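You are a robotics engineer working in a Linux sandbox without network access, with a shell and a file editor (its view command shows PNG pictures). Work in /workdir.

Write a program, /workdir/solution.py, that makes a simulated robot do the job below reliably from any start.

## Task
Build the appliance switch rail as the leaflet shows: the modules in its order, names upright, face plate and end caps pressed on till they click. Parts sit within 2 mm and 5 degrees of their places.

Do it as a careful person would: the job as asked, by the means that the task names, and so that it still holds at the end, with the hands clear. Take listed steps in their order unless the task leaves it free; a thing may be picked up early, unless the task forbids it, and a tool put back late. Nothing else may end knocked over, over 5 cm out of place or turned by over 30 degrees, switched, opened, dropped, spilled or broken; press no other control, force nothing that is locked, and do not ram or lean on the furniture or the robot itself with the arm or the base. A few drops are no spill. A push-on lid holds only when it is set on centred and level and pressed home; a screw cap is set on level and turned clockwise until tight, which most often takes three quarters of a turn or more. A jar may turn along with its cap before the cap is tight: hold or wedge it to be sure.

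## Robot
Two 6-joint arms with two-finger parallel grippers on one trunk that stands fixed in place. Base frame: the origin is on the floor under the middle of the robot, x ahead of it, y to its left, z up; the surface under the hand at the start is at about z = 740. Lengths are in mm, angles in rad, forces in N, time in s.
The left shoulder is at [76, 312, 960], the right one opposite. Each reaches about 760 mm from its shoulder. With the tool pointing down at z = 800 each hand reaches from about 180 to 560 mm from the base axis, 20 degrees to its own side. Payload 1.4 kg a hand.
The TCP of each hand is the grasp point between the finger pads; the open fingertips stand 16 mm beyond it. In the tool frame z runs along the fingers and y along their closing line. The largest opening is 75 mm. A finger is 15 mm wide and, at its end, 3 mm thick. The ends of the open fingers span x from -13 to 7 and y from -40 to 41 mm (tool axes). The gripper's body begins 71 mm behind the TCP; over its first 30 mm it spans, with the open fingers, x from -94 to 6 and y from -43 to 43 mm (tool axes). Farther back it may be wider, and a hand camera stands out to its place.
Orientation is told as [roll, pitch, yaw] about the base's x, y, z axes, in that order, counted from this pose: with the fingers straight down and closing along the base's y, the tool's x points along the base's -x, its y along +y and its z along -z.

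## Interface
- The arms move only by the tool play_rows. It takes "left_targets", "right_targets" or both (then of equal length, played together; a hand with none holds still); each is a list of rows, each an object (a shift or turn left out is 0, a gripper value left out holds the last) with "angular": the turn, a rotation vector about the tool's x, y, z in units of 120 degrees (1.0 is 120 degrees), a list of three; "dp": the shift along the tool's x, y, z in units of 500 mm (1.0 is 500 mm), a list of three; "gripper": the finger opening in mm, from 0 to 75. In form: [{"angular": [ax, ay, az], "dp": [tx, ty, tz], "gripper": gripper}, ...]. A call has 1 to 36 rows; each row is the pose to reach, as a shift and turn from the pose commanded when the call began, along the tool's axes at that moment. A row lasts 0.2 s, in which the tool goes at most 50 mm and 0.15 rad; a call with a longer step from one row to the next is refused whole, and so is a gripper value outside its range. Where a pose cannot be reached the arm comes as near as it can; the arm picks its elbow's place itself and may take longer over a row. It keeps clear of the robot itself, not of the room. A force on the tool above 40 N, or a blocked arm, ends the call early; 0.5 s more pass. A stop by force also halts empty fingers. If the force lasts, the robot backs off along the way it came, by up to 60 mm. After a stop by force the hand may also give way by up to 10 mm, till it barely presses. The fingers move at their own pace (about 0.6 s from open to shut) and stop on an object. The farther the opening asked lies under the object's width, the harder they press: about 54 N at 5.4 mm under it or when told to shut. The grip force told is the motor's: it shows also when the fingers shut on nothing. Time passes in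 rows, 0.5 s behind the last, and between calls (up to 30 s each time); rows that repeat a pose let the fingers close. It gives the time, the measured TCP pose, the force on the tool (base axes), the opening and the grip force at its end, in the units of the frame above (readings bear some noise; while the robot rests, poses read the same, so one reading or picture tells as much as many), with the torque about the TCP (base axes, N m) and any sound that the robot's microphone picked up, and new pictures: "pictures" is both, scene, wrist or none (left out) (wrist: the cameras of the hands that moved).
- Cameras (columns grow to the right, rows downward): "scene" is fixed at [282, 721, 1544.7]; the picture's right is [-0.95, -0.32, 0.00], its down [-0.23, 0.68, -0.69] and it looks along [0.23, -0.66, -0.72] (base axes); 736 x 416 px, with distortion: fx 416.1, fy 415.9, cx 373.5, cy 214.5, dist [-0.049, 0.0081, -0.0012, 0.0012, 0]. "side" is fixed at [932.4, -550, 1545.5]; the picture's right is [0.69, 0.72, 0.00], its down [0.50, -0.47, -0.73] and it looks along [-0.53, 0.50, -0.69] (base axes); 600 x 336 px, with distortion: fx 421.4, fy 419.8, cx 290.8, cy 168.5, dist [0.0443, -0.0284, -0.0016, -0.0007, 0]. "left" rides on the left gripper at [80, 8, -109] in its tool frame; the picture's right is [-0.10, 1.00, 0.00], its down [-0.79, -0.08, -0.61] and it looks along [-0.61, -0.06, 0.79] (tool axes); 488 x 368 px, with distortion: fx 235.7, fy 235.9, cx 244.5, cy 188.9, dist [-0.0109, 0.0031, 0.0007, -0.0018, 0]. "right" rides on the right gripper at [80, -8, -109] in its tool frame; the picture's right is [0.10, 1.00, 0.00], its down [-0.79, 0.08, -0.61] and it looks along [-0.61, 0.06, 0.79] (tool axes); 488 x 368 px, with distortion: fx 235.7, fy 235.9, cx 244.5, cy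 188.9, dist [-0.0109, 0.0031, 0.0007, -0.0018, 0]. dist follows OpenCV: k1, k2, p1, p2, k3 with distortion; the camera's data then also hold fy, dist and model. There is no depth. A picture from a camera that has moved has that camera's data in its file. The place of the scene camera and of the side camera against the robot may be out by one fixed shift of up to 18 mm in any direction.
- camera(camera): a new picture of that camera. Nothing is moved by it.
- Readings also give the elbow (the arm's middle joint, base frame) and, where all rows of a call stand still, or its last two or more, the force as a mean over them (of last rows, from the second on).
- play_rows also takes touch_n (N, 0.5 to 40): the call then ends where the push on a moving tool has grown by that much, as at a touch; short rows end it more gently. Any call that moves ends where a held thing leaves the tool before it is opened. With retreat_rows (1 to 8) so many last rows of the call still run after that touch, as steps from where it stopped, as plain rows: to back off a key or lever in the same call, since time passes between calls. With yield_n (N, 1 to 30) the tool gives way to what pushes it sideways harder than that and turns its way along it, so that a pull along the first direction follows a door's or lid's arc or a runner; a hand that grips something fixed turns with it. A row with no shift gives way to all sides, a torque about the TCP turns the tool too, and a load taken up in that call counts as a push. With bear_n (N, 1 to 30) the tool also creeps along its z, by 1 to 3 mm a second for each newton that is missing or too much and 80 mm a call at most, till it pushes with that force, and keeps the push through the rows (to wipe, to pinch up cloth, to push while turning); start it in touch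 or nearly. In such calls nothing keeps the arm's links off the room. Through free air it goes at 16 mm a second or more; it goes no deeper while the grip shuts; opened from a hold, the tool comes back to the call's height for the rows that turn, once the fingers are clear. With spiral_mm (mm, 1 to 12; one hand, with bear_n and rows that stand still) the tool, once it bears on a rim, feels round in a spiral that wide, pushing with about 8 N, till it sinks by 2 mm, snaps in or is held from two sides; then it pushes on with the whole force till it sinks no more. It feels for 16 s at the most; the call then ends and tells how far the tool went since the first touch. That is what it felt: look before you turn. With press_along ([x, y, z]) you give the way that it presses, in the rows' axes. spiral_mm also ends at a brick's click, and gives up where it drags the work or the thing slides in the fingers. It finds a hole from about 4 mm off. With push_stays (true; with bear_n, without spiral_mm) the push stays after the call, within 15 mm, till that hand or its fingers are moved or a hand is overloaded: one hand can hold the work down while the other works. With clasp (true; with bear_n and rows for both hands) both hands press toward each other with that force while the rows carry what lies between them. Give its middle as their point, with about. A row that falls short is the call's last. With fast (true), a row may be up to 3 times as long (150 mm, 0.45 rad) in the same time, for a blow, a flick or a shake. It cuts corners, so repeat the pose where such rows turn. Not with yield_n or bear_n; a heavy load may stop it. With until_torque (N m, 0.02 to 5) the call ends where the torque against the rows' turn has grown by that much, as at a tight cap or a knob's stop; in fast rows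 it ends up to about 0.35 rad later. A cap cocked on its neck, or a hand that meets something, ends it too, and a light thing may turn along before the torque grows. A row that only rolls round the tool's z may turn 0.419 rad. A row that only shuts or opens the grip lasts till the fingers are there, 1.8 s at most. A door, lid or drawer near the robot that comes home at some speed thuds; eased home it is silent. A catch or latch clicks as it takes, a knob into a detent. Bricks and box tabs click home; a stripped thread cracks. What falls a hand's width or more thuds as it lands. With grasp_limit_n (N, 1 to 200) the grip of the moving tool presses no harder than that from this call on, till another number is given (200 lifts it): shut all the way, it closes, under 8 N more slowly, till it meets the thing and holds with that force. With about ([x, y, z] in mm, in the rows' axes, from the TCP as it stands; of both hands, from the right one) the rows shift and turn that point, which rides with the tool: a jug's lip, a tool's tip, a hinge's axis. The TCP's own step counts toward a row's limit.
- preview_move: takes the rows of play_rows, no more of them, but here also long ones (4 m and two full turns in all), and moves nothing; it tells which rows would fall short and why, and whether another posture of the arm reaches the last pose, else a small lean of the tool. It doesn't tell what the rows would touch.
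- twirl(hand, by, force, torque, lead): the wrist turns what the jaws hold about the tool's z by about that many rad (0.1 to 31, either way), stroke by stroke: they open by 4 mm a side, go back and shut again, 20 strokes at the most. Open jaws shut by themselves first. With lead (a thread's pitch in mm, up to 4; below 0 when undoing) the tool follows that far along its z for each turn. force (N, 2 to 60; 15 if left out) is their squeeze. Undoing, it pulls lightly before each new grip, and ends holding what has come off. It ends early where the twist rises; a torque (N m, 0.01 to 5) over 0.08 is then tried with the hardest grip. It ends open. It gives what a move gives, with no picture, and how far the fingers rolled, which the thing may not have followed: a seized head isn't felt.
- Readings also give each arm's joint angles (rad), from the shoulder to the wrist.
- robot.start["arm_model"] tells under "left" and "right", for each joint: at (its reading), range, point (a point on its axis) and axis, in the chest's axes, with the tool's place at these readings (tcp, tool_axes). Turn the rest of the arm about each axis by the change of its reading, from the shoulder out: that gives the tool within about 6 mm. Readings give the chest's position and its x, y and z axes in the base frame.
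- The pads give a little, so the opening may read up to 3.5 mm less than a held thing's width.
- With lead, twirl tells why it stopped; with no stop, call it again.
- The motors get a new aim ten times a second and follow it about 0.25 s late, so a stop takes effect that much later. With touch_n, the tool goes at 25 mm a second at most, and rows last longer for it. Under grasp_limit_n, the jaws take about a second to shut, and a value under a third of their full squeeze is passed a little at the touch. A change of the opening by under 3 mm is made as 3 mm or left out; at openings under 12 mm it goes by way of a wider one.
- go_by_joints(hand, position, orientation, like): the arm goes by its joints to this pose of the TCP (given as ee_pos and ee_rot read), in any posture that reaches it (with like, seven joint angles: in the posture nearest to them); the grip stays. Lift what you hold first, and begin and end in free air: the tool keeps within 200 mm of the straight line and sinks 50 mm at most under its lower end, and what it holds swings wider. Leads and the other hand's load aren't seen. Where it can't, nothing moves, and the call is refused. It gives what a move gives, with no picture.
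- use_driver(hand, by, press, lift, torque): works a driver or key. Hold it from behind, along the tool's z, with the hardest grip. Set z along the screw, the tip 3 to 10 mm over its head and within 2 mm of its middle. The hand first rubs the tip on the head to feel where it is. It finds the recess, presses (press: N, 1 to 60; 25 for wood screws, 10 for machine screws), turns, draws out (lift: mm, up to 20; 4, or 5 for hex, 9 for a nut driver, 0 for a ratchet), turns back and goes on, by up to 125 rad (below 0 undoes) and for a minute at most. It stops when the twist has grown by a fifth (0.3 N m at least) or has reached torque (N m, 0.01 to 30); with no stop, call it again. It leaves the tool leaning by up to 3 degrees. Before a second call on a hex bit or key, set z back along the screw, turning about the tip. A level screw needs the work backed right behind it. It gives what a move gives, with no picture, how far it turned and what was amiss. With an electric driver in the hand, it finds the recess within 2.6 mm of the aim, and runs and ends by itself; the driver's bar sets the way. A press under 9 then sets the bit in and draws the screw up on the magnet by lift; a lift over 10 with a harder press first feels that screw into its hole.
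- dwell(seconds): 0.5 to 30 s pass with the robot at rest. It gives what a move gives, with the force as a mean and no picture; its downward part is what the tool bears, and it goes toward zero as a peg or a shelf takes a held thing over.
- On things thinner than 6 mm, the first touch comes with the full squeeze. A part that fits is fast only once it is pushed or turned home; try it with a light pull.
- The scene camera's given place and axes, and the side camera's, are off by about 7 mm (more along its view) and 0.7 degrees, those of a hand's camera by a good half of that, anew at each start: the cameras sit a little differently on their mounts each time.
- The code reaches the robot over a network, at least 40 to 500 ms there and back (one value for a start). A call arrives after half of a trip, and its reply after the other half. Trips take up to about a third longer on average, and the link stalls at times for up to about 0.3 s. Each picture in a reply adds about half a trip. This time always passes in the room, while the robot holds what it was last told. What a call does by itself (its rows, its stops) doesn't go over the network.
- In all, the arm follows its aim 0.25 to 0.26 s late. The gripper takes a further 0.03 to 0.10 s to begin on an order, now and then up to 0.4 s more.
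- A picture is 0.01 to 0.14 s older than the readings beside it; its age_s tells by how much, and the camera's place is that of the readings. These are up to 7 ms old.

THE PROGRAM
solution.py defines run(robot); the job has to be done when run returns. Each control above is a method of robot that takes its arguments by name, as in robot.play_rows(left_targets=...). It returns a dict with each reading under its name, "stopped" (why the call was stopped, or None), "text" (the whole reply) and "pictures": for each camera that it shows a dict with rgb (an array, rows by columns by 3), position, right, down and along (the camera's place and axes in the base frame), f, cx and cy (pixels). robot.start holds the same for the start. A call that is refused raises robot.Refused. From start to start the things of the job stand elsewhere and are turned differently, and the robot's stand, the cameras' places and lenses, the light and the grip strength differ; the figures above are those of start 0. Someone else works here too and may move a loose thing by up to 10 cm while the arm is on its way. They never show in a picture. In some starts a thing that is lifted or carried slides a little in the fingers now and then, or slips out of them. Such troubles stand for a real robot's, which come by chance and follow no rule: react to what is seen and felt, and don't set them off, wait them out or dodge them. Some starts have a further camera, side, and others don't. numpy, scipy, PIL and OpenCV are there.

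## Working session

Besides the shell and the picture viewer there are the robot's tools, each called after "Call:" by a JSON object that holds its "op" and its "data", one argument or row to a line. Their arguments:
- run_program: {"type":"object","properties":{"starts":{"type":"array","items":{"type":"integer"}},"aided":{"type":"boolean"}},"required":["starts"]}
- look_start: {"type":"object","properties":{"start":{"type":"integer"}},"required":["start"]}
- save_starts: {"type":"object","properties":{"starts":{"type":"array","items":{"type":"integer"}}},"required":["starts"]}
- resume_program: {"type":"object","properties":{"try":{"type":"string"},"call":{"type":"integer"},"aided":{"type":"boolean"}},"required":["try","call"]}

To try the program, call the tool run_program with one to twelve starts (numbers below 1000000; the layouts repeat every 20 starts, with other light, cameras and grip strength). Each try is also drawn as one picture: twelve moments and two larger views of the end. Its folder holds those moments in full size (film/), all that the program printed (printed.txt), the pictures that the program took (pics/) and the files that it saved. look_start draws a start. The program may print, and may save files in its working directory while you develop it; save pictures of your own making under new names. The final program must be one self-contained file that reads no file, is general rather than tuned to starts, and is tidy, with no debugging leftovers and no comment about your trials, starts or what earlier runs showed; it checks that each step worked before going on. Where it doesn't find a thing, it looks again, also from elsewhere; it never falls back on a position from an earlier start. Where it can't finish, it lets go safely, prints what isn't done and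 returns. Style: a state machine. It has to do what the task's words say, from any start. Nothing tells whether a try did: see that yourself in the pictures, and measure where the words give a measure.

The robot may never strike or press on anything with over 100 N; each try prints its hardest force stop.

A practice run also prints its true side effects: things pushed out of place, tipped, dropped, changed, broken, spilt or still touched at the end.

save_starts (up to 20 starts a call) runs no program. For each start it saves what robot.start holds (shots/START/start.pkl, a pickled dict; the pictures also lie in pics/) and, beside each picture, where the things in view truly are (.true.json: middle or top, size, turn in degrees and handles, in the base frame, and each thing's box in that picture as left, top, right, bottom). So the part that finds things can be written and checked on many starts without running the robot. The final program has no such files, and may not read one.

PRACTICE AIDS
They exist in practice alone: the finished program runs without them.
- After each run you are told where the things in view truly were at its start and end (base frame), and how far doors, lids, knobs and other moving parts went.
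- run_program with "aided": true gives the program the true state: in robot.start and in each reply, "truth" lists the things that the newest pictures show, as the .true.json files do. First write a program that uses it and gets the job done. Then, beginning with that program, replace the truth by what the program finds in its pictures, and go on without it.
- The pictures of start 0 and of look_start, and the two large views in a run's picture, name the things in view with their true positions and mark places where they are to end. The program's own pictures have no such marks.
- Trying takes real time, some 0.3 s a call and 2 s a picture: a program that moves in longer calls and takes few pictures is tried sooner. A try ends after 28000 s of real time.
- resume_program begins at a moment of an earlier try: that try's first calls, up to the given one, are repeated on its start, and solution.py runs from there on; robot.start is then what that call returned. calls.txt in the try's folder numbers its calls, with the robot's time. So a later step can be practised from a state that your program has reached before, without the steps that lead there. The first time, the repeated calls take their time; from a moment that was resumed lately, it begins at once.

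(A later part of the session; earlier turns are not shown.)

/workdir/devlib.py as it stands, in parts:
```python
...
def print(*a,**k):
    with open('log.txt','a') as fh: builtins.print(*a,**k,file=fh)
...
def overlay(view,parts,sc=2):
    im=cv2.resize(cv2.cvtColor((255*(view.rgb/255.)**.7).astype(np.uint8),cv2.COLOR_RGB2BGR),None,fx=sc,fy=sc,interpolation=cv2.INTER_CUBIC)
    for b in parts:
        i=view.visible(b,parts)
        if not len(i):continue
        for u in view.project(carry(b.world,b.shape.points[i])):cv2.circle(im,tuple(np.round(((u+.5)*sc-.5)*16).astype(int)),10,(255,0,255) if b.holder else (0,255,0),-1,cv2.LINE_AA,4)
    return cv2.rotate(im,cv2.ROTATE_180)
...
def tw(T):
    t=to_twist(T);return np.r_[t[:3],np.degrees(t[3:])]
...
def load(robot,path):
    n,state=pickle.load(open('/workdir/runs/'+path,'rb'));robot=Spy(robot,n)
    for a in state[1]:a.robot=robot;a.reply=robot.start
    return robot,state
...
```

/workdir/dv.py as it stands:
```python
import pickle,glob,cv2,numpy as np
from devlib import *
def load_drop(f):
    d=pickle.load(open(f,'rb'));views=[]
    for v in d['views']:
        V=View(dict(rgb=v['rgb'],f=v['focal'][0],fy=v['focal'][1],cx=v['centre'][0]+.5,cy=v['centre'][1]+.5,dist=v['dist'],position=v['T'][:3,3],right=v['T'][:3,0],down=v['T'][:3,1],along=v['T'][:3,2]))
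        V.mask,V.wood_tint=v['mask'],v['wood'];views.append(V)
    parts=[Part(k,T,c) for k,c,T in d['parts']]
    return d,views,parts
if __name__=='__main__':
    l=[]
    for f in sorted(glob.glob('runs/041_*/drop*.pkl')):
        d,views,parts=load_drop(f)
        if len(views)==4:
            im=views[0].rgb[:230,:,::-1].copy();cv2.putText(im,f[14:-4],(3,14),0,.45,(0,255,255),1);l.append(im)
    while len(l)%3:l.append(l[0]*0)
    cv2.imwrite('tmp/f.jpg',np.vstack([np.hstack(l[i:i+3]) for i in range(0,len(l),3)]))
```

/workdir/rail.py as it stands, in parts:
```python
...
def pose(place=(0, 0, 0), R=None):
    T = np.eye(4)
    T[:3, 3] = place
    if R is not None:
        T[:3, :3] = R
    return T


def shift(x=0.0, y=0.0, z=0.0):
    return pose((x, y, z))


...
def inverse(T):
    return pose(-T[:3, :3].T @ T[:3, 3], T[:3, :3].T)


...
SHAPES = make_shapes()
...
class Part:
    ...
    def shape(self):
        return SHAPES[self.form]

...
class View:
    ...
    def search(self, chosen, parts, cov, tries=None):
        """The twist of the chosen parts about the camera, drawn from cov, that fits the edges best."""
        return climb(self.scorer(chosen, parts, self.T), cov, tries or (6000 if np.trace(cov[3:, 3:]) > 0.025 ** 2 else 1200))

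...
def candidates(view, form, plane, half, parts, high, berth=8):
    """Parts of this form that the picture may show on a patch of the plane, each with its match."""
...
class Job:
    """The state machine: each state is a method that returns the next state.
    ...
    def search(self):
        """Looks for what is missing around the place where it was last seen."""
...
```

```bash
cd /workdir && cat drop_solution.py; ls drop_solution*; cat dl2.sh; cat src/g_plan.py; cat src/h_hand.py
```

```text
import sys;sys.path.insert(0,'/workdir')
from droplib import *
def run(robot):
    def want(part,rng):
        if D['n']>=6: raise Enough
        return (5,9) if part.kind=="plate" else (5,6) if part.kind=='grid' else None
    def want2(part,rng):
        if part.kind=='plate' and 'skip' not in D: D['skip']=rng.random()<0.35
        if part.kind=='plate' and D['skip']: return None
        if part.kind not in LONG: raise Enough
        return want(part,rng)
    drop_run(robot,want2,stop=6)
drop_solution.py
drop_solution2.py
for d in runs/$1*; do echo "== $d"; sed -n '/DROPPED/,$p' $d/log.txt | grep -E "DROPPED|FALLEN|plan |TROUBLE|STOPPED|ENOUGH|give_up|after|search_all" | grep -v "on purpose" | sed 's/cpu.*//; s/merit/m/; s/cost [0-9.]*//; s/  */ /g; s/np.float64//g; s/array//g' | awk '/DROPPED/{on=1} on{print} /after/{on=0}' | cut -c1-150; grep -E "Giving|Traceback|Error" $d/printed.txt; done
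# --------------------------------------------------------------------------- choosing grasps

# For each kind: the fingertips' place, the hand's yaw, its tilts in order of liking (degrees),
# the part's width there and the opening. All are for the left hand; the right one is its mirror image.
FITTING = {"grid": ((1, 0, 7), 0, (31, 34, 37), 61.1, 75),
           "module": ((0, 0, 36), -90, (10, 5, 14, 0, 18, 21), 30, 46),
           "plate": ((0, 0, 5), -90, (12, 16, 20), 54, 70),
           "cap": ((0, 0, 14.5), -90, (15, 10, 5, 20), 53, 70)}
CARRYING = {"grid": ((1, 56, 7), 0, (33, 36, 39), 61.1, 75),
            "module": ((0, 0, 36), 0, (15, 25, 35), 21, 37),
            "plate": ((-2, 103, 9.5), 0, (33, 36, 39), 43.85, 58),
            "cap": ((0, 0, 16), 0, (15, 25, 35), 23, 39)}
ROLLING = {"on its side": ((25.5, 0, 10), 0, (-42, -38, -34), 30, 46),
           "on its edge": ((25.5, 0, 17), 0, (-42, -38, -34), 21, 38),
           "on its head": ((0, 0, 35), 0, (-38, -34, -30), 35.2, 52)}
PASSING = {OVERTURNED: ((0, -25, 4.5), -90, (20, 12, 27), 54, 70),
           "plate": ((0, 25, 5), -90, (20,), 54, 75)}
PRESSING = {"plate": ((0, -5, PLATE_HIGH), -90, (12, 16, 20), 0, 40),
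            "cap": ((0, -5, CAP_HIGH), -90, (15, 10, 5, 20), 0, 26)}
# The fingertips' place, the hand's yaw and the width for carrying a fallen module in two ways.
FETCHING = {"on its side": (((-4, 0, 12), 0, 35.2), ((9.85, 0, 11), 90, MODULE_HIGH)),
            "on its edge": (((-4, 0, 26), 0, 21.4), ((9.85, 0, 18), 90, MODULE_HIGH)),
            "on its head": (((0, 0, 35), 0, 35.2), ((0, 0, 35), 90, 21.4))}
# The form that a quarter roll gives a fallen module, and its pose in that form's frame as it is let go.
ROLLED = {"on its side": ("module", inverse(FALLEN["on its side"][0])),
          "on its edge": ("module", inverse(FALLEN["on its edge"][0])),
          "on its head": ("on its side", shift(31, 0, 10.4) @ turn(Y, -80))}
AMPLE, SCANT = 0.85, 0.48
# The wrist's place in the tool frame, and its least distance from the trunk's axis.
WRIST, TRUNK_ROOM = (0, 0, -200), 205


def raised(T, height):
    return shift(z=height) @ T


class Grasp:
    """Where an arm's tool stands in the frame of a part that leans by some degrees, and how wide the part is there."""

    def __init__(self, arm, tip, yaw, tilt, lean, width, opening, cost):
        self.arm, self.width, self.opening, self.cost = arm, width, opening, cost
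        self.tip = tip + (0.25 * lean, 0, 0)
        self.T = pose(self.tip) @ turn(Y, -lean) @ pointing(yaw, tilt) @ pose(-FINGER_TIP)

    def ease(self, T):
        """How easily the arm holds a part so at the pose T."""
        return min(AMPLE, self.arm.ease(raised(T @ self.T, 10)))

    def free(self, T, others):
        """Whether the open hand comes from above and keeps off the table, the trunk and the others at the part's pose T."""
        tool = T @ self.T
        points = carry(tool, hand_points(self.opening))
        for other in others:
            local = carry(inverse(other.world), points)
            for low, high in other.shape.boxes if other.kind == "module" else [(other.shape.low, other.shape.high)]:
                if np.any(np.all((local > low - 1.5) & (local < high + 1.5), axis=1)):
                    return False
        return points[:, 2].min() > TABLE_Z and tool[2, 2] < -0.5 and np.linalg.norm(carry(tool, WRIST)[:2]) > TRUNK_ROOM


def hand_points(opening):
    """Points on the gripper's body, on the camera, and on and between the fingers, in the tool frame."""
    points = list(product((-94, -70, -45, -20, 6), (-43, -20, 0, 20, 43), (-71, -101)))
    points += product((70, 95), (-25, 0, 25), (-97, -121))
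    for z, share, side in product((16.3, 10, 3, -5, -15, -30, -45), np.linspace(0, 1, 5), (1, 0, -1)):
        back, thick = -5.3 - 0.88 * (16.3 - z), np.interp(z, (-53, -11, 16.3), (25, 7.4, 3))
        points.append((6 + share * (back - 6), side * (opening / 2 + thick + share * (3 - thick)), z))
    return points


def grasps(table, form, arms, turned=0, lean=0):
    tip, yaw, tilts, width, opening = table[form]
    return [Grasp(arm, carry(turn(Z, turned), np.multiply(tip, (1, arm.sign, 1))), yaw * arm.sign + turned, tilt, lean,
                  width, opening, 0.025 * rank) for arm in arms for rank, tilt in enumerate(tilts)]


class Plan:
    """A part, how to grip it, and in which pose to put it down if it can't go straight to its seat.

    If the other hand is to take the part over, onward is that hand's plan.
    """

    def __init__(self, merit, part, grasp, spot=None, onward=None):
        self.merit, self.part, self.grasp, self.spot, self.onward = merit, part, grasp, spot, onward
        self.rolls = False


def direct_plans(part, seat, arms, others):
    """Ways to take the part straight to its seat. One that lies askew has none."""
    for grasp in [] if part.askew else grasps(FITTING, part.kind, arms):
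        ease = min(grasp.ease(part.T), grasp.ease(seat))
        if ease > SCANT and grasp.free(part.T, others):
            yield Plan(ease - grasp.cost, part, grasp)


def free_spots(part, others, board):
    """Poses in which the part can stand on the table in front of the board."""
    places = product((170, -170), (0,)) if part.kind in LONG else product((-55, 0, 55, -120, 120), range(-135, 181, 45))
    spots = [board.T @ shift(-BOARD_HALF[0] - 53, y, TABLE_Z - BOARD_Z) @ turn(Z, yaw) for y, yaw in places]
    return [spot for spot in spots if not any(overlap(Part(part.form, spot), other, 15) for other in others)]


def spot_plans(part, firsts, attitude, seconds, others, board):
    """Ways to put the part on a free spot in some attitude with a first grasp, such that a second one can follow."""
    def usable(choice, T):
        eases = [(grasp.ease(T), grasp) for grasp in choice if grasp.free(T, others)]
        return [(ease, grasp) for ease, grasp in eases if ease > STRAIGHTEST_ELBOW]

    firsts = usable(firsts, part.T)
    for spot in free_spots(part, others, board) if firsts else []:
        onward = max((ease - grasp.cost for ease, grasp in usable(seconds, spot)), default=0)
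        if onward > EASY:
            landing, (distance, angle) = spot @ attitude, gap(part.T, spot)
            for ease, grasp in firsts:
                ease = min(ease, grasp.ease(landing))
                if ease > STRAIGHTEST_ELBOW and grasp.free(landing, others):
                    yield Plan(ease + onward - grasp.cost - distance / 5000 - angle / 1000, part, grasp, landing)


def relay_plans(part, seat, arms, others, board):
    """Ways to stand the part where it can be fitted from. One that lies askew lands leaning, on its lower edge."""
    tables, lean = ([CARRYING], np.clip(lean_of(part.T), -30, 30)) if part.askew else ([FITTING, CARRYING], 0)
    firsts = [grasp for table, turned in product(tables, (0, 180)) for grasp in grasps(table, part.kind, arms, turned, lean)]
    seconds = [grasp for grasp in grasps(FITTING, part.kind, arms) if grasp.ease(seat) > SCANT]
    return spot_plans(part, firsts, about((np.sign(lean) * part.shape.high[0], 0, 0), turn(Y, lean)), seconds, others, board)


def fetching_plans(part, arms, others, board):
    """Ways to lay a fallen module where it can be rolled."""
    firsts = [Grasp(arm, np.array(tip), yaw + turned, tilt, 0, width, width + 17, tilt / 400)
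              for arm, (tip, yaw, width), turned, tilt in product(arms, FETCHING[part.form], (0, 180), range(10, 50, 5))]
    return spot_plans(part, firsts, part.shape.rest, grasps(ROLLING, part.form, arms), others, board)


def rolling_plans(part, arms, others, board):
    """Ways to give a fallen module a quarter roll toward upright. The hand comes in low, so it needs the open table."""
    form, attitude = ROLLED[part.form]
    firsts = grasps(ROLLING, part.form, arms) if part.T[2, 3] < TABLE_Z + 5 else []
    for plan in spot_plans(part, firsts, attitude, grasps(ROLLING if form in FALLEN else FITTING, form, arms), others, board):
        plan.merit, plan.rolls = plan.merit + AMPLE, True
        yield plan


def meeting(arm):
    """The pose in which the face plate changes hands: on edge before the chest, its z toward this arm."""
    return pose((430, -arm.sign * PLATE_HIGH / 2, 1020), np.c_[-Z, -arm.sign * X, arm.sign * Y])


def turning_plans(part, arms, others, board):
    """Ways to pass an overturned face plate to the other hand, which then puts it down the right way up."""
    for (giver, taker), spot in product(permutations(arms), free_spots(part, others, board)):
        for first, second in product(grasps(PASSING, OVERTURNED, [giver]), grasps(PASSING, "plate", [taker])):
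            ease = min(first.ease(part.T), second.ease(spot))
            if ease > STRAIGHTEST_ELBOW and first.free(part.T, others) and second.free(spot, others):
                onward = Plan(ease, Part("plate", meeting(taker), part.colour), second, spot)
                yield Plan(ease - first.cost, part, first, part.T, onward)


# --------------------------------------------------------------------------- handling

FAINT_MATCH = 0.5
# Height of a carried part's underside; it allows for the arm sagging on the way.
CARRY_Z = TABLE_Z + 105


def travel(arm, goal, height, grip=None):
    """Goes to goal by way of the given height of the TCP."""
    def over(T):
        return arm.eased(raised(T, max(0.0, height - T[2, 3])))

    # In a wide turn the wrist passes its middle, as the short way round may lead over its stop.
    midway = [over(pose((arm.tool + goal)[:3, 3] / 2) @ pointing(0, 10))] if gap(arm.tool, goal)[1] > 135 else []
    lifted, above = ([over(T)] if T[2, 3] < height - 3 else [] for T in (arm.tool, goal))
    waypoints = lifted + midway + above
    if arm.held and arm.tool[2, 3] < height - 30:
        waypoints.insert(0, arm.eased(raised(arm.tool, 14)))
    if np.linalg.norm(arm.tool[:2, 3] - goal[:2, 3]) < 10 and gap(arm.tool, goal)[1] < 15:
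        waypoints = []
    arm.move(*waypoints, arm.eased(goal), grip=grip)


def park(arm):
    rest = shift(330, 330 * arm.sign, 960) @ pointing(0, 0)
    if gap(arm.tool, rest)[0] > 40:
        travel(arm, rest, 900)


def back_off(arm, height=35):
    arm.move(arm.eased(raised(arm.tool, height)), pace=14)
    arm.settle()


def home_in(arm, goal, tolerance, part):
    """Moves and looks till the tool is at goal(), which each look may change."""
    for _ in range(4):
        arm.move(goal(), pace=14)
        view = arm.look()
        if part.match < FAINT_MATCH:
            raise Lost(part)
        distance, angle = gap(arm.tool, goal())
        if distance < tolerance and angle < 1.5:
            break
    if distance > tolerance + 2.5:
        raise Trouble(f"the {arm.side} hand doesn't get into place with the {part.name}")
    return view


def approach(arm, part, grasp):
    """Brings the open hand over a part and returns the picture from there."""
    travel(arm, raised(part.T @ grasp.T, 35), 860, grip=grasp.opening)
    view = arm.look()
    if part.match < FAINT_MATCH:
        raise Lost(part)
    if gap(arm.tool, raised(part.T @ grasp.T, 35))[0] > 5:
        view = home_in(arm, lambda: arm.eased(raised(part.T @ grasp.T, 25)), 3.0, part)
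    return view


def take(arm, part, grasp):
    """Lowers the hand onto a part and grips it."""
    home_in(arm, lambda: part.T @ grasp.T, 2.2, part)
    arm.grip(0)
    if arm.opening < 5:
        raise Lost(part)
    if abs(arm.opening - grasp.width + 1) > 3.5:
        raise Trouble(f"the fingers didn't close on the {part.name}")
    held = inverse(arm.tool) @ part.T
    closing = held[:3, :3] @ grasp.T[:3, 1]
    middle = carry(held, grasp.tip)
    part.T = shift(y=-middle[1]) @ about(middle, pose(R=rotation(np.cross(closing, Y)))) @ held
    part.holder, arm.held = arm, part
    arm.belief.enter(part, in_grip(part, 0.4, 0.6, 0.4, 0.8))


def bring(arm, T):
    """Carries the held part over the others to the pose T."""
    part = arm.held
    travel(arm, T @ inverse(part.T), CARRY_Z + arm.tool[2, 3] - part.world[2, 3])
    arm.belief.loosen(part, in_grip(part, 0.1, 0.8, 0.2, 1.2))
    arm.look()


def hover(arm, goal, tolerance):
    """Holds the part at goal() over the rail, and makes sure that the rail is there."""
    part = arm.held
    home_in(arm, lambda: goal() @ inverse(part.T), tolerance, part)
    rail = [other for other in arm.belief.parts if other.kind == "trough" or other.base]
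    if mean_match(rail) < FAINT_MATCH:
        raise Lost(next(other for other in rail if not other.base))


def note_resting(arm, height, cov):
    """From now on the held part is taken to rest below the hand, level and at this height."""
    part, now = arm.held, arm.held.world
    part.T = shift(now[0, 3], now[1, 3], height) @ turn(Z, heading(now)) @ part.shape.rest
    part.holder, part.askew, arm.held = None, False, None
    arm.belief.enter(part, cov)


def let_go(arm, opening, height):
    """Opens the fingers and backs off; the part stays on a level support at this height."""
    flat = 4.0 if arm.held.askew else 1.0
    note_resting(arm, height, spread6(flat, 0.2, 0.1, np.degrees(0.7 * flat / arm.held.shape.radius)))
    arm.grip(opening)
    back_off(arm)
    arm.look()


def lead(arm, stages, pushed=(0, 0, 0)):
    """Leads the held part, or else the tool, through (pose, force, rows) stages."""
    handle = arm.held.T if arm.held else np.eye(4)
    start, pushed = arm.tool @ handle, np.asarray(pushed, float)
    poses, forces = [], []
    for T, force, rows in stages:
        for share in np.arange(1, rows + 1) / rows:
            poses.append(blend(start, T, share) @ inverse(handle))
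            push = pushed + (force - pushed) * share
            forces.append(np.r_[push, np.cross(carry(poses[-1], FINGER_TIP) - poses[-1][:3, 3], push)])
        start, pushed = T, force
    arm.follow(poses, forces)


def cornered(mouth, corner, back, height, roll, pitch):
    """A part's pose with its corner lowest, drawn back from the mouth's corner by (x, y) mm."""
    side = np.sign(corner)
    lean = turn(Y, side[0] * roll) @ turn(X, -side[1] * pitch)
    return mouth @ shift(-side[0] * back[0], -side[1] * back[1], height) @ about(corner, lean)


def set_down(arm, plan):
    """Puts the held part on its spot on the table."""
    part, T = arm.held, plan.spot
    bring(arm, raised(T, 15))
    lead(arm, [(raised(T, 2), 0 * Z, 3), (raised(T, -2), -1.5 * Z, 3), (raised(T, -2), -1.5 * Z, 1)])
    lead(arm, [(part.world, 0 * Z, 2)])
    part.askew |= part.form in FALLEN
    if plan.rolls:
        part.form, attitude = ROLLED[part.form]
        part.T = part.T @ inverse(attitude)
    let_go(arm, plan.grasp.opening, TABLE_Z)


def withdraw(arm):
    """Opens the hand wide, draws it back along its fingers and parks it."""
    arm.grip(75)
    arm.move(arm.tool @ shift(z=-60), pace=14)
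    arm.settle()
    park(arm)


def take_over(giver, plan):
    """Lets the plan's hand grip, from the far side, the face plate that the giver holds out."""
    arm, part = plan.grasp.arm, plan.part
    part.T = giver.held.world @ OVERTURN
    arm.belief.enter(part, spread6(5, 5, 1.5, 1.5))
    try:
        arm.move(part.T @ plan.grasp.T @ shift(z=-70), grip=plan.grasp.opening)
        home_in(arm, lambda: part.T @ plan.grasp.T @ shift(z=-35), 3.0, part)
        take(arm, part, plan.grasp)
    except Trouble as trouble:
        arm.belief.forget(part)
        withdraw(arm)
        raise Trouble(f"the {part.name} didn't change hands") from trouble
    arm.belief.forget(giver.held)
    giver.held = None


def fit_grid(arm, seat, end):
    """Dips one corner of the grid into the trough, draws it against the walls and levels it."""
    corner = np.array([23.5, 125 * arm.sign, 0])

    def at(back, height, roll, pitch):
        return cornered(seat() @ shift(z=GRID_SINK), corner, back, height, roll, pitch)

    bring(arm, at((4, 5), 30, 0, 0))
    hover(arm, lambda: at((4, 5), 5, 8, 1.2), 2.0)
    across, along = (seat()[:3, :3] * np.sign(corner)).T[:2]
    lead(arm, [(at((4, 5), -5, 8, 1.2), -1.5 * Z, 5), (at((4, 0), -5, 8, 1.2), 4 * along - 1.5 * Z, 5),
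               (at((4, 0), -5, 8, -0.3), 4 * along - 2 * Z, 4), (at((0, 0), -5, 8, 0), 3 * (across + along) - 2 * Z, 5),
               (at((0, 0), -6, 0, 0), 3 * (across + along - Z), 5), (seat(), -7 * Z, 4), (seat(), -Z, 4)])


def fit_module(arm, seat, end):
    """Dips one corner of the module into its window, draws it into the window's corner and levels it."""
    corner = np.array([-17.6, 10.7 * arm.sign, 0])

    def at(back, height, roll, pitch):
        return cornered(seat() @ shift(z=MODULE_SINK), corner, (back, back), height, roll, pitch)

    bring(arm, at(4.5, 24, 6, 9))
    hover(arm, lambda: at(4.5, 5, 6, 9), 1.8)
    inward = seat()[:3, :3] @ np.sign(corner)
    lead(arm, [(at(4.5, -4, 6, 9), -1.5 * Z, 4), (at(4, -4, 6, 9), -2 * Z, 1), (at(0, -5, 6, 9), 2.5 * inward - 2 * Z, 5),
               (at(0, -8, 4, 6), 2 * inward - 2 * Z, 3), (at(0, -12, 0, 0), inward - 2 * Z, 3),
               (seat(), -2 * Z, 4), (seat(), -6 * Z, 2), (seat(), -Z, 3)])


def fit_plate(arm, seat, end):
    """Leans the plate so that the near edges of its windows slip down beside the modules' heads first."""
    def at(back, height, roll):
        return seat() @ shift(-back, 0, 12.2 + height) @ about((-15.7, 0, 11.5), turn(Y, -roll))

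    bring(arm, at(2.5, 22, 8))
    hover(arm, lambda: at(2.5, 4, 8), 1.2)
    across, along = seat()[:3, :2].T
    touching = at(2.5, -3, 8)
    lead(arm, [(at(2.5, -2, 8), -Z, 4), (touching, 2.5 * along - 2 * Z, 3), (touching, -2.5 * along - 2 * Z, 6),
               (touching, 2.5 * along - 2 * Z, 6), (touching, -2 * Z, 3), (at(0, -4, 8), 3 * across - 2 * Z, 5),
               (at(0, -6, 0), 2 * across - 3 * Z, 5), (at(0, -8, 0), -2.5 * across - 3 * Z, 5), (seat(), -3 * Z, 4)])


def fit_cap(arm, seat, end):
    """Stands the cap on its pins and zigzags it along the face plate's end till they drop into their holes."""
    def at(back, out, height):
        return seat() @ shift(back, out * end, PIN_LONG + height)

    bring(arm, at(4, 1.5, 20))
    hover(arm, lambda: at(4, 1.5, 5), 2.0)
    across, outward = seat()[:3, 0], end * seat()[:3, 1]
    zigzag = [(at(back, 1.75 * side - 0.25, -3), 2 * side * outward - 0.7 * across - 2.5 * Z, 4)
              for back, side in zip(range(4, -5, -1), cycle((-1, 1)))]
    lead(arm, [(at(4, 1.5, -2), -Z, 4), *zigzag, (at(0, 0, -5), -2.5 * Z, 4), (at(0, 0, -9), -3 * Z, 4)])


def press_on(arm, part, grasp):
    """Pushes a part down with the fingertips, harder if it doesn't click, and backs off."""
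    travel(arm, raised(part.world @ grasp.T, 22), 860, grip=grasp.opening)
    home_in(arm, lambda: raised(part.world @ grasp.T, 13), 1.8, part)
    touching, clicks, pushed = part.world @ grasp.T, arm.clicks, -18 * Z
    lead(arm, [(touching, -1.5 * Z, 5), (touching, pushed, 8), (touching, pushed, 2)])
    if arm.clicks == clicks:
        arm.bear(29)
        pushed = -25 * Z
    lead(arm, [(arm.tool, 0 * Z, 6), (arm.tool, 0 * Z, 1)], pushed)
    back_off(arm)
    arm.look()
```

```bash
cd /workdir && cat droplib.py | head -70; python - <<'E'
import pickle,glob
for f in sorted(glob.glob('runs/04[1-7]_*/drop*.pkl')):
    d=pickle.load(open(f,'rb'));print(f[5:],len(d['views']),[k for k in d if k not in('views','parts')],d.get('kind'),d.get('missing'),str(d.get('truth'))[:150])
E
```

```text
"""practice only: lets go of a part on purpose in mid-carry"""
from devlib import *
import devlib,rail
class Enough(Exception):pass
D=dict(want=None,rng=None,n=0,views=[])
_bring=rail.bring
def bring(arm,T):
    part=arm.held;spec=D['want'](part,D['rng'])
    if spec is None:return _bring(arm,T)
    lo,hi=spec;follow=arm.follow
    def cut(poses,forces=None,grip=None):
        del arm.follow
        top=min(hi,len(poses)-3)
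        k=int(D['rng'].integers(min(lo,top),top+1));w=min(75,arm.opening+D['rng'].choice([4,6,10]))
        poses=list(poses[:k+3]);play=arm.robot.play_rows
        def rows(**kw):
            key=arm.side+'_targets';r=kw[key];i=len(r)-min(3,len(r)-1)
            kw[key]=[dict(x,gripper=float(w if j>=i else 0)) for j,x in enumerate(r)]
            return play(**kw)
        arm.robot.play_rows=rows
        try:arm.follow(poses)
        except Trouble:pass
        finally:del arm.robot.play_rows
        arm.grip(0);D['n']+=1;D['views']=[]
        print(f'   DROPPED {part.name} row {k} w {w:.0f}')
        raise Trouble('dropped on purpose')
    arm.follow=cut
    return _bring(arm,T)
rail.bring=bring
_lf=Job.look_from
def look_from(s,*a):
    v=_lf(s,*a)
    if D['n'] and s.missing and len(D['views'])<6:
        D['views'].append(v)
        names={'plate':'plate','grid':'grid','cap':'cap'}
        k,c=s.missing[0];key=names.get(k) or ('fuse' if c=='pale' else c)
        tr=[t for t in s.robot.last.get('truth') or [] if key in t['name']]
        if tr:D['truth']=tr
        if len(D['views'])==1:print('   TRUTH',[(t['centre'],t['yaw']+90,t['tilt']) for t in tr])
        parts=[(p.kind,p.colour,p.world.copy()) for p in s.belief.parts]
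        vs=[dict(rgb=x.rgb,focal=x.focal,centre=x.centre,dist=x.dist,T=x.T,mask=x.mask,wood=x.wood_tint) for x in D['views']]
        pickle.dump(dict(views=vs,parts=parts,missing=list(s.missing),last=s.last_seen,truth=D.get('truth')),open(f'drop{D["n"]:02d}.pkl','wb'))
    return v
Job.look_from=look_from
_fa=rail.find_askew
def fa(views,kind,colour,plane,parts):
    p=_fa(views,kind,colour,plane,parts)
    print('   ASKEW',p and (tw(p.T@pose(p.shape.centre)),round(p.match,2)));return p
rail.find_askew=fa
def drop_run(robot,want,ck=None):
    D.update(want=want,rng=np.random.default_rng(int(abs(robot.start['left_ee_pos'][0])*1000+abs(robot.start['right_ee_pos'][1])*77)))
    try:dev_run(robot,ck)
    except Enough:print('ENOUGH')
041_start2000/drop01.pkl 4 ['missing', 'last', 'truth'] None [('plate', 'pale')] [{'name': 'face plate', 'centre': [617.0, 61.0, 775.0], 'size': [250.0, 54.0, 14.0], 'yaw': -90.0, 'tilt': 18, 'foot_top_z': [760.0, 790.0]}]
041_start2001/drop01.pkl 1 ['missing', 'last', 'truth'] None [('plate', 'pale')] [{'name': 'face plate', 'centre': [649.0, 48.0, 767.0], 'size': [250.0, 54.0, 14.0], 'yaw': -91.0, 'tilt': 0, 'foot_top_z': [760.0, 774.0]}]
041_start2001/drop02.pkl 1 ['missing', 'last', 'truth'] None [('plate', 'pale')] [{'name': 'face plate', 'centre': [641.0, 52.0, 767.0], 'size': [250.0, 54.0, 14.0], 'yaw': -92.0, 'tilt': 0, 'foot_top_z': [760.0, 774.0]}]
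041_start2001/drop03.pkl 3 ['missing', 'last', 'truth'] None [('plate', 'pale')] [{'name': 'face plate', 'centre': [638.0, 52.0, 767.0], 'size': [250.0, 54.0, 14.0], 'yaw': -92.0, 'tilt': 0, 'foot_top_z': [760.0, 774.0]}]
041_start2001/drop04.pkl 4 ['missing', 'last', 'truth'] None [('plate', 'pale')] [{'name': 'face plate', 'centre': [609.0, 69.0, 775.0], 'size': [250.0, 54.0, 14.0], 'yaw': -93.0, 'tilt': 18, 'foot_top_z': [760.0, 790.0]}]
041_start2002/drop01.pkl 4 ['missing', 'last', 'truth'] None [('grid', 'dark')] [{'name': 'module grid', 'centre': [537.0, 45.0, 768.0], 'size': [250.0, 47.0, 16.0], 'yaw': -89.0, 'tilt': 0, 'foot_top_z': [760.0, 776.0]}]
041_start2003/drop01.pkl 1 ['missing', 'last', 'truth'] None [('grid', 'dark')] [{'name': 'module grid', 'centre': [565.0, 49.0, 768.0], 'size': [250.0, 47.0, 16.0], 'yaw': -89.0, 'tilt': 0, 'foot_top_z': [760.0, 776.0]}]
041_start2003/drop02.pkl 2 ['missing', 'last', 'truth'] None [('grid', 'dark')] [{'name': 'module grid', 'centre': [562.0, 49.0, 768.0], 'size': [250.0, 47.0, 16.0], 'yaw': -88.0, 'tilt': 0, 'foot_top_z': [760.0, 776.0]}]
041_start2003/drop03.pkl 1 ['missing', 'last', 'truth'] None [('grid', 'dark')] [{'name': 'module grid', 'centre': [560.0, 48.0, 768.0], 'size': [250.0, 47.0, 16.0], 'yaw': -88.0, 'tilt': 0, 'foot_top_z': [760.0, 776.0]}]
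041_start2003/drop04.pkl 4 ['missing', 'last', 'truth'] None [('grid', 'dark')] [{'name': 'module grid', 'centre': [534.0, 47.0, 780.0], 'size': [250.0, 47.0, 16.0], 'yaw': -90.0, 'tilt': 34, 'foot_top_z': [760.0, 800.0]}]
041_start2004/drop01.pkl 4 ['missing', 'last', 'truth'] None [('grid', 'dark')] [{'name': 'module grid', 'centre': [525.0, 44.0, 778.0], 'size': [250.0, 47.0, 16.0], 'yaw': -90.0, 'tilt': 59, 'foot_top_z': [754.0, 803.0]}]
041_start2005/drop01.pkl 1 ['missing', 'last', 'truth'] None [('plate', 'pale')] [{'name': 'face plate', 'centre': [650.0, 46.0, 767.0], 'size': [250.0, 54.0, 14.0], 'yaw': -91.0, 'tilt': 0, 'foot_top_z': [760.0, 774.0]}]
041_start2005/drop02.pkl 4 ['missing', 'last', 'truth'] None [('plate', 'pale')] [{'name': 'face plate', 'centre': [527.0, 126.0, 793.0], 'size': [250.0, 54.0, 14.0], 'yaw': -90.0, 'tilt': 23, 'foot_top_z': [776.0, 810.0]}]
041_start2006/drop01.pkl 4 ['missing', 'last', 'truth'] None [('plate', 'pale')] [{'name': 'face plate', 'centre': [617.0, 68.0, 775.0], 'size': [250.0, 54.0, 14.0], 'yaw': -90.0, 'tilt': 18, 'foot_top_z': [760.0, 790.0]}]
041_start2007/drop01.pkl 4 ['missing', 'last', 'truth'] None [('plate', 'pale')] [{'name': 'face plate', 'centre': [627.0, 61.0, 767.0], 'size': [250.0, 54.0, 14.0], 'yaw': -90.0, 'tilt': 0, 'foot_top_z': [760.0, 774.0]}]
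042_start2000/drop01.pkl 6 ['missing', 'last', 'truth'] None [('plate', 'pale')] [{'name': 'face plate', 'centre': [578.0, 100.0, 776.0], 'size': [250.0, 54.0, 14.0], 'yaw': -89.0, 'tilt': 15, 'foot_top_z': [763.0, 790.0]}]
042_start2002/drop02.pkl 6 ['missing', 'last', 'truth'] None [('grid', 'dark')] [{'name': 'module grid', 'centre': [483.0, 45.0, 794.0], 'size': [250.0, 47.0, 16.0], 'yaw': -89.0, 'tilt': 29, 'foot_top_z': [765.0, 823.0]}]
042_start2003/drop01.pkl 1 ['missing', 'last', 'truth'] None [('grid', 'dark')] [{'name': 'module grid', 'centre': [558.0, 47.0, 768.0], 'size': [250.0, 47.0, 16.0], 'yaw': -88.0, 'tilt': 0, 'foot_top_z': [760.0, 776.0]}]
042_start2005/drop01.pkl 6 ['missing', 'last', 'truth'] None [('plate', 'pale')] [{'name': 'face plate', 'centre': [627.0, 63.0, 767.0], 'size': [250.0, 54.0, 14.0], 'yaw': -91.0, 'tilt': 0, 'foot_top_z': [760.0, 774.0]}]
042_start2006/drop01.pkl 6 ['missing', 'last', 'truth'] None [('plate', 'pale')] [{'name': 'face plate', 'centre': [591.0, 86.0, 775.0], 'size': [250.0, 54.0, 14.0], 'yaw': -90.0, 'tilt': 18, 'foot_top_z': [760.0, 790.0]}]
042_start2008/drop01.pkl 6 ['missing', 'last', 'truth'] None [('plate', 'pale')] [{'name': 'face plate', 'centre': [547.0, 131.0, 774.0], 'size': [250.0, 54.0, 14.0], 'yaw': -95.0, 'tilt': 145, 'foot_top_z': [752.0, 796.0]}]
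042_start2009/drop01.pkl 6 ['missing', 'last', 'truth'] None [('plate', 'pale')] [{'name': 'face plate', 'centre': [500.0, 138.0, 789.0], 'size': [250.0, 54.0, 14.0], 'yaw': -90.0, 'tilt': 7, 'foot_top_z': [774.0, 803.0]}]
043_start2000/drop01.pkl 6 ['missing', 'last', 'truth'] None [('plate', 'pale')] [{'name': 'face plate', 'centre': [621.0, 61.0, 767.0], 'size': [250.0, 54.0, 14.0], 'yaw': -90.0, 'tilt': 0, 'foot_top_z': [760.0, 774.0]}]
043_start2000/drop02.pkl 6 ['missing', 'last', 'truth'] None [('grid', 'dark')] [{'name': 'module grid', 'centre': [536.0, 46.0, 768.0], 'size': [250.0, 47.0, 16.0], 'yaw': -90.0, 'tilt': 0, 'foot_top_z': [760.0, 776.0]}]
043_start2001/drop01.pkl 6 ['missing', 'last', 'truth'] None [('plate', 'pale')] [{'name': 'face plate', 'centre': [603.0, 86.0, 775.0], 'size': [250.0, 54.0, 14.0], 'yaw': -90.0, 'tilt': 18, 'foot_top_z': [760.0, 790.0]}]
043_start2001/drop02.pkl 6 ['missing', 'last', 'truth'] None [('grid', 'dark')] [{'name': 'module grid', 'centre': [534.0, 42.0, 780.0], 'size': [250.0, 47.0, 16.0], 'yaw': -90.0, 'tilt': 35, 'foot_top_z': [760.0, 800.0]}]
043_start2003/drop01.pkl 6 ['missing', 'last', 'truth'] None [('plate', 'pale')] [{'name': 'face plate', 'centre': [548.0, 104.0, 772.0], 'size': [250.0, 54.0, 14.0], 'yaw': -91.0, 'tilt': 29, 'foot_top_z': [752.0, 792.0]}]
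043_start2005/drop01.pkl 6 ['missing', 'last', 'truth'] None [('plate', 'pale')] [{'name': 'face plate', 'centre': [565.0, 101.0, 777.0], 'size': [250.0, 54.0, 14.0], 'yaw': -89.0, 'tilt': 15, 'foot_top_z': [763.0, 791.0]}]
043_start2005/drop02.pkl 6 ['missing', 'last', 'truth'] None [('grid', 'dark')] [{'name': 'module grid', 'centre': [535.0, 46.0, 780.0], 'size': [250.0, 47.0, 16.0], 'yaw': -90.0, 'tilt': 33, 'foot_top_z': [760.0, 799.0]}]
043_start2006/drop01.pkl 6 ['missing', 'last', 'truth'] None [('plate', 'pale')] [{'name': 'face plate', 'centre': [629.0, 60.0, 767.0], 'size': [250.0, 54.0, 14.0], 'yaw': -90.0, 'tilt': 0, 'foot_top_z': [760.0, 774.0]}]
043_start2006/drop02.pkl 6 ['missing', 'last', 'truth'] None [('grid', 'dark')] [{'name': 'module grid', 'centre': [524.0, 44.0, 778.0], 'size': [250.0, 47.0, 16.0], 'yaw': -90.0, 'tilt': 62, 'foot_top_z': [754.0, 803.0]}]
043_start2009/drop01.pkl 6 ['missing', 'last', 'truth'] None [('plate', 'pale')] [{'name': 'face plate', 'centre': [545.0, 134.0, 777.0], 'size': [250.0, 54.0, 14.0], 'yaw': -93.0, 'tilt': 134, 'foot_top_z': [753.0, 802.0]}]
044_start2011/drop01.pkl 6 ['missing', 'last', 'truth'] None [('plate', 'pale')] [{'name': 'face plate', 'centre': [400.0, 72.0, 747.0], 'size': [250.0, 54.0, 14.0], 'yaw': -90.0, 'tilt': 180, 'foot_top_z': [740.0, 754.0]}]
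044_start2012/drop02.pkl 6 ['missing', 'last', 'truth'] None [('plate', 'pale')] [{'name': 'face plate', 'centre': [387.0, 116.0, 747.0], 'size': [250.0, 54.0, 14.0], 'yaw': -86.0, 'tilt': 180, 'foot_top_z': [740.0, 754.0]}]
044_start2013/drop01.pkl 1 ['missing', 'last', 'truth'] None [('plate', 'pale')] [{'name': 'face plate', 'centre': [411.0, 175.0, 747.0], 'size': [250.0, 54.0, 14.0], 'yaw': -90.0, 'tilt': 0, 'foot_top_z': [740.0, 754.0]}]
044_start2013/drop02.pkl 6 ['missing', 'last', 'truth'] None [('plate', 'pale')] [{'name': 'face plate', 'centre': [406.0, 103.0, 747.0], 'size': [250.0, 54.0, 14.0], 'yaw': -89.0, 'tilt': 180, 'foot_top_z': [740.0, 754.0]}]
044_start2014/drop01.pkl 6 ['missing', 'last', 'truth'] None [('plate', 'pale')] [{'name': 'face plate', 'centre': [403.0, 50.0, 747.0], 'size': [250.0, 54.0, 14.0], 'yaw': -91.0, 'tilt': 180, 'foot_top_z': [740.0, 754.0]}]
044_start2015/drop01.pkl 6 ['missing', 'last', 'truth'] None [('plate', 'pale')] [{'name': 'face plate', 'centre': [404.0, 104.0, 747.0], 'size': [250.0, 54.0, 14.0], 'yaw': -93.0, 'tilt': 180, 'foot_top_z': [740.0, 754.0]}]
045_start2011/drop01.pkl 6 ['missing', 'last', 'truth'] None [('plate', 'pale')] [{'name': 'face plate', 'centre': [484.0, 48.0, 806.0], 'size': [250.0, 54.0, 14.0], 'yaw': -90.0, 'tilt': 0, 'foot_top_z': [799.0, 813.0]}]
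045_start2011/drop02.pkl 6 ['missing', 'last', 'truth'] None [('plate', 'pale')] [{'name': 'face plate', 'centre': [480.0, 46.0, 801.0], 'size': [250.0, 54.0, 14.0], 'yaw': -90.0, 'tilt': 19, 'foot_top_z': [786.0, 816.0]}]
046_start2013/drop01.pkl 6 ['missing', 'last', 'truth'] None [('plate', 'pale')] [{'name': 'face plate', 'centre': [478.0, 46.0, 801.0], 'size': [250.0, 54.0, 14.0], 'yaw': -90.0, 'tilt': 19, 'foot_top_z': [786.0, 816.0]}]
046_start2013/drop02.pkl 6 ['missing', 'last', 'truth'] None [('plate', 'pale')] [{'name': 'face plate', 'centre': [480.0, 45.0, 801.0], 'size': [250.0, 54.0, 14.0], 'yaw': -90.0, 'tilt': 19, 'foot_top_z': [786.0, 816.0]}]
047_start2015/drop01.pkl 6 ['missing', 'last', 'truth'] None [('plate', 'pale')] [{'name': 'face plate', 'centre': [477.0, 45.0, 801.0], 'size': [250.0, 54.0, 14.0], 'yaw': -90.0, 'tilt': 20, 'foot_top_z': [785.0, 817.0]}]
047_start2015/drop02.pkl 6 ['missing', 'last', 'truth'] None [('plate', 'pale')] [{'name': 'face plate', 'centre': [479.0, 45.0, 801.0], 'size': [250.0, 54.0, 14.0], 'yaw': -90.0, 'tilt': 19, 'foot_top_z': [786.0, 816.0]}]
```

```bash
cd /workdir && cat > offplate.py <<'E'
import sys,time
from dv import *
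import rail
variant=sys.argv[1]
if variant=='B':
    s=SHAPES['overturned'];keep=~((np.abs(np.abs(s.points[:,0])-25)<.01)&(np.abs(s.along[:,0])<.1))
    s.points,s.along,s.normals=s.points[keep],s.along[keep],s.normals[keep]
class B:
    def __init__(s,parts):s.parts=parts
    def enter(s,p,c):s.parts.append(p)
    def observe(s,*a):pass
class Out(Exception):pass
for f in sorted(glob.glob('runs/04[1-7]_*/drop*.pkl')):
    d,views,parts=load_drop(f)
    if d['missing']!=[('plate','pale')]:continue
    t=d['truth'][0];t0=time.time()
    j=Job.__new__(Job);j.belief=B(parts);j.board=next(p for p in parts if p.kind=='board');j.missing=list(d['missing']);j.last_seen=d['last'];j.setbacks=1;j.trouble=None
    class A:sign=1
    j.arms=[A(),A()];j.arm=None;it=iter(views);used=[0]
    def lf(*a):
        try:v=next(it)
        except StopIteration:raise Out
        used[0]+=1;return v
    j.look_from=lf
    try:j.search()
    except Out:pass
    p=next((p for p in parts if p.kind=='plate'),None)
    print(f[5:-4],t['centre'],t['yaw']+90,t['tilt'],'->',used[0],p and (p.form,tw(p.T@pose(p.shape.centre)),round(p.match,2)),f'{time.time()-t0:.0f}s',flush=True)
E
export OMP_NUM_THREADS=1 OPENBLAS_NUM_THREADS=1; (timeout 500 python offplate.py A > tmp/offA.txt 2>&1 & timeout 500 python offplate.py B > tmp/offB.txt 2>&1; wait); cat tmp/offA.txt; echo; cut -d'>' -f2 tmp/offB.txt
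```

```text
041_start2000/drop01 [617.0, 61.0, 775.0] 0.0 18 -> 4 None 3s
041_start2001/drop01 [649.0, 48.0, 767.0] -1.0 0 -> 1 ('plate', array([646.2,  42.9, 766.4,   0.1,  -0. ,  -0.2]), np.float64(0.69)) 1s
041_start2001/drop02 [641.0, 52.0, 767.0] -2.0 0 -> 1 ('plate', array([637.5,  46.1, 766.5,   0. ,   0. ,  -1.8]), np.float64(0.79)) 1s
041_start2001/drop03 [638.0, 52.0, 767.0] -2.0 0 -> 1 ('plate', array([635.1,  47.3, 766.1,  -0. ,  -0. ,  -2.5]), np.float64(0.89)) 1s
041_start2001/drop04 [609.0, 69.0, 775.0] -3.0 18 -> 4 None 3s
041_start2005/drop01 [650.0, 46.0, 767.0] -1.0 0 -> 1 ('plate', array([652.6,  25.3, 765.9,   0. ,   0. ,  -1.3]), np.float64(0.84)) 1s
041_start2005/drop02 [527.0, 126.0, 793.0] 0.0 23 -> 4 None 3s
041_start2006/drop01 [617.0, 68.0, 775.0] 0.0 18 -> 4 None 3s
041_start2007/drop01 [627.0, 61.0, 767.0] 0.0 0 -> 4 None 4s
042_start2000/drop01 [578.0, 100.0, 776.0] 1.0 15 -> 6 ('plate', array([593.9,  96.1, 776.7,  -0.3,  14.4,   1.1]), np.float64(0.86)) 51s
042_start2005/drop01 [627.0, 63.0, 767.0] -1.0 0 -> 6 ('plate', array([629.4,  43.2, 766.4,  -0.1,  -0.5,  -1.1]), np.float64(0.9)) 53s
042_start2006/drop01 [591.0, 86.0, 775.0] 0.0 18 -> 6 ('plate', array([561.8,  71.4, 775. ,  -0. ,  18.2,   0.4]), np.float64(0.83)) 53s
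042_start2008/drop01 [547.0, 131.0, 774.0] -5.0 145 -> 6 None 55s
042_start2009/drop01 [500.0, 138.0, 789.0] 0.0 7 -> 6 ('plate', array([495.5, 156.6, 788.6,   2.3,   6.2,  -1. ]), np.float64(0.87)) 53s
043_start2000/drop01 [621.0, 61.0, 767.0] 0.0 0 -> 6 ('plate', array([637.8,  57.6, 766.7,   0. ,  -0.7,   0.5]), np.float64(0.89)) 51s
043_start2001/drop01 [603.0, 86.0, 775.0] 0.0 18 -> 6 ('plate', array([600. ,  80.1, 774.6,  -0. ,  19.8,   0. ]), np.float64(0.76)) 37s
043_start2003/drop01 [548.0, 104.0, 772.0] -1.0 29 -> 6 ('plate', array([540.2,  97.9, 772.2,   0.1, -26.8,  -0.5]), np.float64(0.75)) 37s
043_start2005/drop01 [565.0, 101.0, 777.0] 1.0 15 -> 6 ('plate', array([567.3,  81. , 776.4,  -0.3, -13.9,   0.7]), np.float64(0.89)) 38s
043_start2006/drop01 [629.0, 60.0, 767.0] 0.0 0 -> 6 ('plate', array([601. ,  45.8, 766.3,  -0.1,  -1. ,   0.6]), np.float64(0.89)) 40s

 4 None 3s
 1 ('plate', array([645.3,  42.6, 767.2,   0. ,   0. ,  -0.5]), np.float64(0.71)) 1s
 1 ('plate', array([636.8,  46.4, 767.4,   0. ,  -0. ,  -1.5]), np.float64(0.78)) 1s
 1 ('plate', array([635. ,  47.1, 766.2,   0.1,  -0. ,  -2.5]), np.float64(0.89)) 1s
 4 None 3s
 1 ('plate', array([651.9,  25.6, 766.7,   0. ,  -0.1,  -1.2]), np.float64(0.83)) 1s
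 4 None 3s
 4 None 3s
 4 None 4s
 6 ('plate', array([593.9,  95.8, 776.5,  -0.2,  15.2,   1.2]), np.float64(0.87)) 51s
 6 ('plate', array([628.8,  43.1, 766.6,   0.1,   1.4,  -0.9]), np.float64(0.9)) 52s
 6 ('plate', array([561.9,  71.4, 774.7,  -0.4,  18.9,   0.4]), np.float64(0.83)) 51s
 6 None 53s
 6 ('plate', array([494.7, 156.3, 788.7,   2.3,   5.7,  -1.2]), np.float64(0.89)) 52s
 6 ('plate', array([636.7,  57.8, 767.8,   0.1,   0.1,   0.5]), np.float64(0.91)) 52s
 6 ('plate', array([600.3,  80.6, 774.4,  -0.1,  19.3,  -0.1]), np.float64(0.76)) 35s
 6 ('plate', array([540.6,  97.7, 771.8,   0.2, -27.9,  -0.5]), np.float64(0.73)) 37s
 6 ('plate', array([567.7,  81.2, 776.6,  -0.4, -15.2,   0.8]), np.float64(0.89)) 36s
 6 ('plate', array([601. ,  45.5, 766.2,   0.1,  -1.7,   0.3]), np.float64(0.88)) 40s
```

```bash
cd /workdir && sed -i "s#runs/04\[1-7\]_\*/drop\*.pkl#runs/04[45]_*/drop*.pkl#" offplate.py && export OMP_NUM_THREADS=1 OPENBLAS_NUM_THREADS=1; (timeout 330 python offplate.py A > tmp/offA.txt 2>&1 & timeout 330 python offplate.py B > tmp/offB.txt 2>&1; wait); cat tmp/offA.txt; echo; cut -d'>' -f2 tmp/offB.txt
```

```text
044_start2011/drop01 [400.0, 72.0, 747.0] 0.0 180 -> 2 ('overturned', array([388.4,  68.2, 746.6,  -0. ,   0.1,  -1.1]), np.float64(0.77)) 2s
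044_start2012/drop02 [387.0, 116.0, 747.0] 4.0 180 -> 6 None 39s
044_start2013/drop01 [411.0, 175.0, 747.0] 0.0 0 -> 1 ('plate', array([430.1, 163.8, 746. ,  -0.1,  -0. ,   0.9]), np.float64(0.89)) 1s
044_start2013/drop02 [406.0, 103.0, 747.0] 1.0 180 -> 6 ('overturned', array([425.8,  92. , 747.8,  -0.1,  -1.7,   1.6]), np.float64(0.87)) 38s
044_start2014/drop01 [403.0, 50.0, 747.0] -1.0 180 -> 6 ('overturned', array([400.1,  55.4, 747.9,   0.3,   1.8,  -1.1]), np.float64(0.79)) 37s
044_start2015/drop01 [404.0, 104.0, 747.0] -3.0 180 -> 6 None 37s
045_start2011/drop01 [484.0, 48.0, 806.0] 0.0 0 -> 6 ('plate', array([471.9,  43.9, 806.5,   0.5,   0.7,  -0.2]), np.float64(0.83)) 39s
045_start2011/drop02 [480.0, 46.0, 801.0] 0.0 19 -> 6 ('plate', array([468. ,  41.7, 802.2,  -0.1, -19.2,  -1.1]), np.float64(0.77)) 41s

 4 ('overturned', array([388.6,  69.1, 746.4,  -0.1,   0. ,  -1.3]), np.float64(0.76)) 5s
 6 None 37s
 1 ('plate', array([430.1, 163.6, 746. ,  -0. ,   0.1,   0.9]), np.float64(0.89)) 1s
 3 ('overturned', array([426.3,  91.7, 746. ,  -0.2,   0.1,   1.8]), np.float64(0.84)) 3s
 2 ('overturned', array([400.5,  55. , 746.3,   0. ,   0.2,  -1. ]), np.float64(0.78)) 2s
 6 None 36s
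 6 ('plate', array([472.8,  43.8, 805.3,   0.1,   0.4,  -0.9]), np.float64(0.8)) 36s
 6 ('plate', array([468.2,  41.9, 802.1,  -0. , -19.5,  -1. ]), np.float64(0.79)) 37s
```

```bash
cd /workdir && cat > tmp/o2.py <<'E'
import sys;sys.path.insert(0,'/workdir')
from dv import *
s=SHAPES['overturned'];keep=~((np.abs(np.abs(s.points[:,0])-25)<.01)&(np.abs(s.along[:,0])<.1))
s.points,s.along,s.normals=s.points[keep],s.along[keep],s.normals[keep]
rows=[]
for f in ['runs/044_start2012/drop02.pkl','runs/044_start2015/drop01.pkl']:
    d,views,parts=load_drop(f);board=next(p for p in parts if p.kind=='board');others=[p for p in parts if p is not board]
    print(f,d['last'],tw(board.T))
    ims=[]
    for k,v in enumerate(views[:4]):
        c=candidates(v,'overturned',board.T@shift(*d['last'],-12),(170,170),others,.3)
        print(k,[(tw(inverse(board.T)@p.T),round(p.match,2),p.colour) for p in c])
        ims.append(cv2.resize(overlay(v,others+c[:1]),None,fx=.5,fy=.5,interpolation=cv2.INTER_AREA))
    rows.append(np.hstack(ims))
cv2.imwrite('tmp/m.jpg',np.vstack(rows))
E
python tmp/o2.py
```

```text
runs/044_start2012/drop02.pkl [-77.4  -7.9] [565.   40.  751.4  -0.    0.   -0. ]
0 []
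1 []
2 []
3 []
runs/044_start2015/drop01.pkl [-87.4   7.7] [576.1  63.7 751.3   0.    0.   -1. ]
0 []
1 []
2 []
3 [(array([-163.4,   59.7,  -11.8,   -0. ,   -0.2,   -2.6]), np.float64(0.86), 'dark'), (array([-164.4,   32.4,  -12.4,   -0.1,    0.1,   -2.5]), np.float64(0.48), 'dark'), (array([-161.7,   88.1,  -12.3,   -0.1,   -0.1,   -2.9]), np.float64(0.58), 'dark'), (array([-165.8,    4. ,  -11.9,   -0. ,   -0.1,   -2.8]), np.float64(0.43), 'dark')]
```

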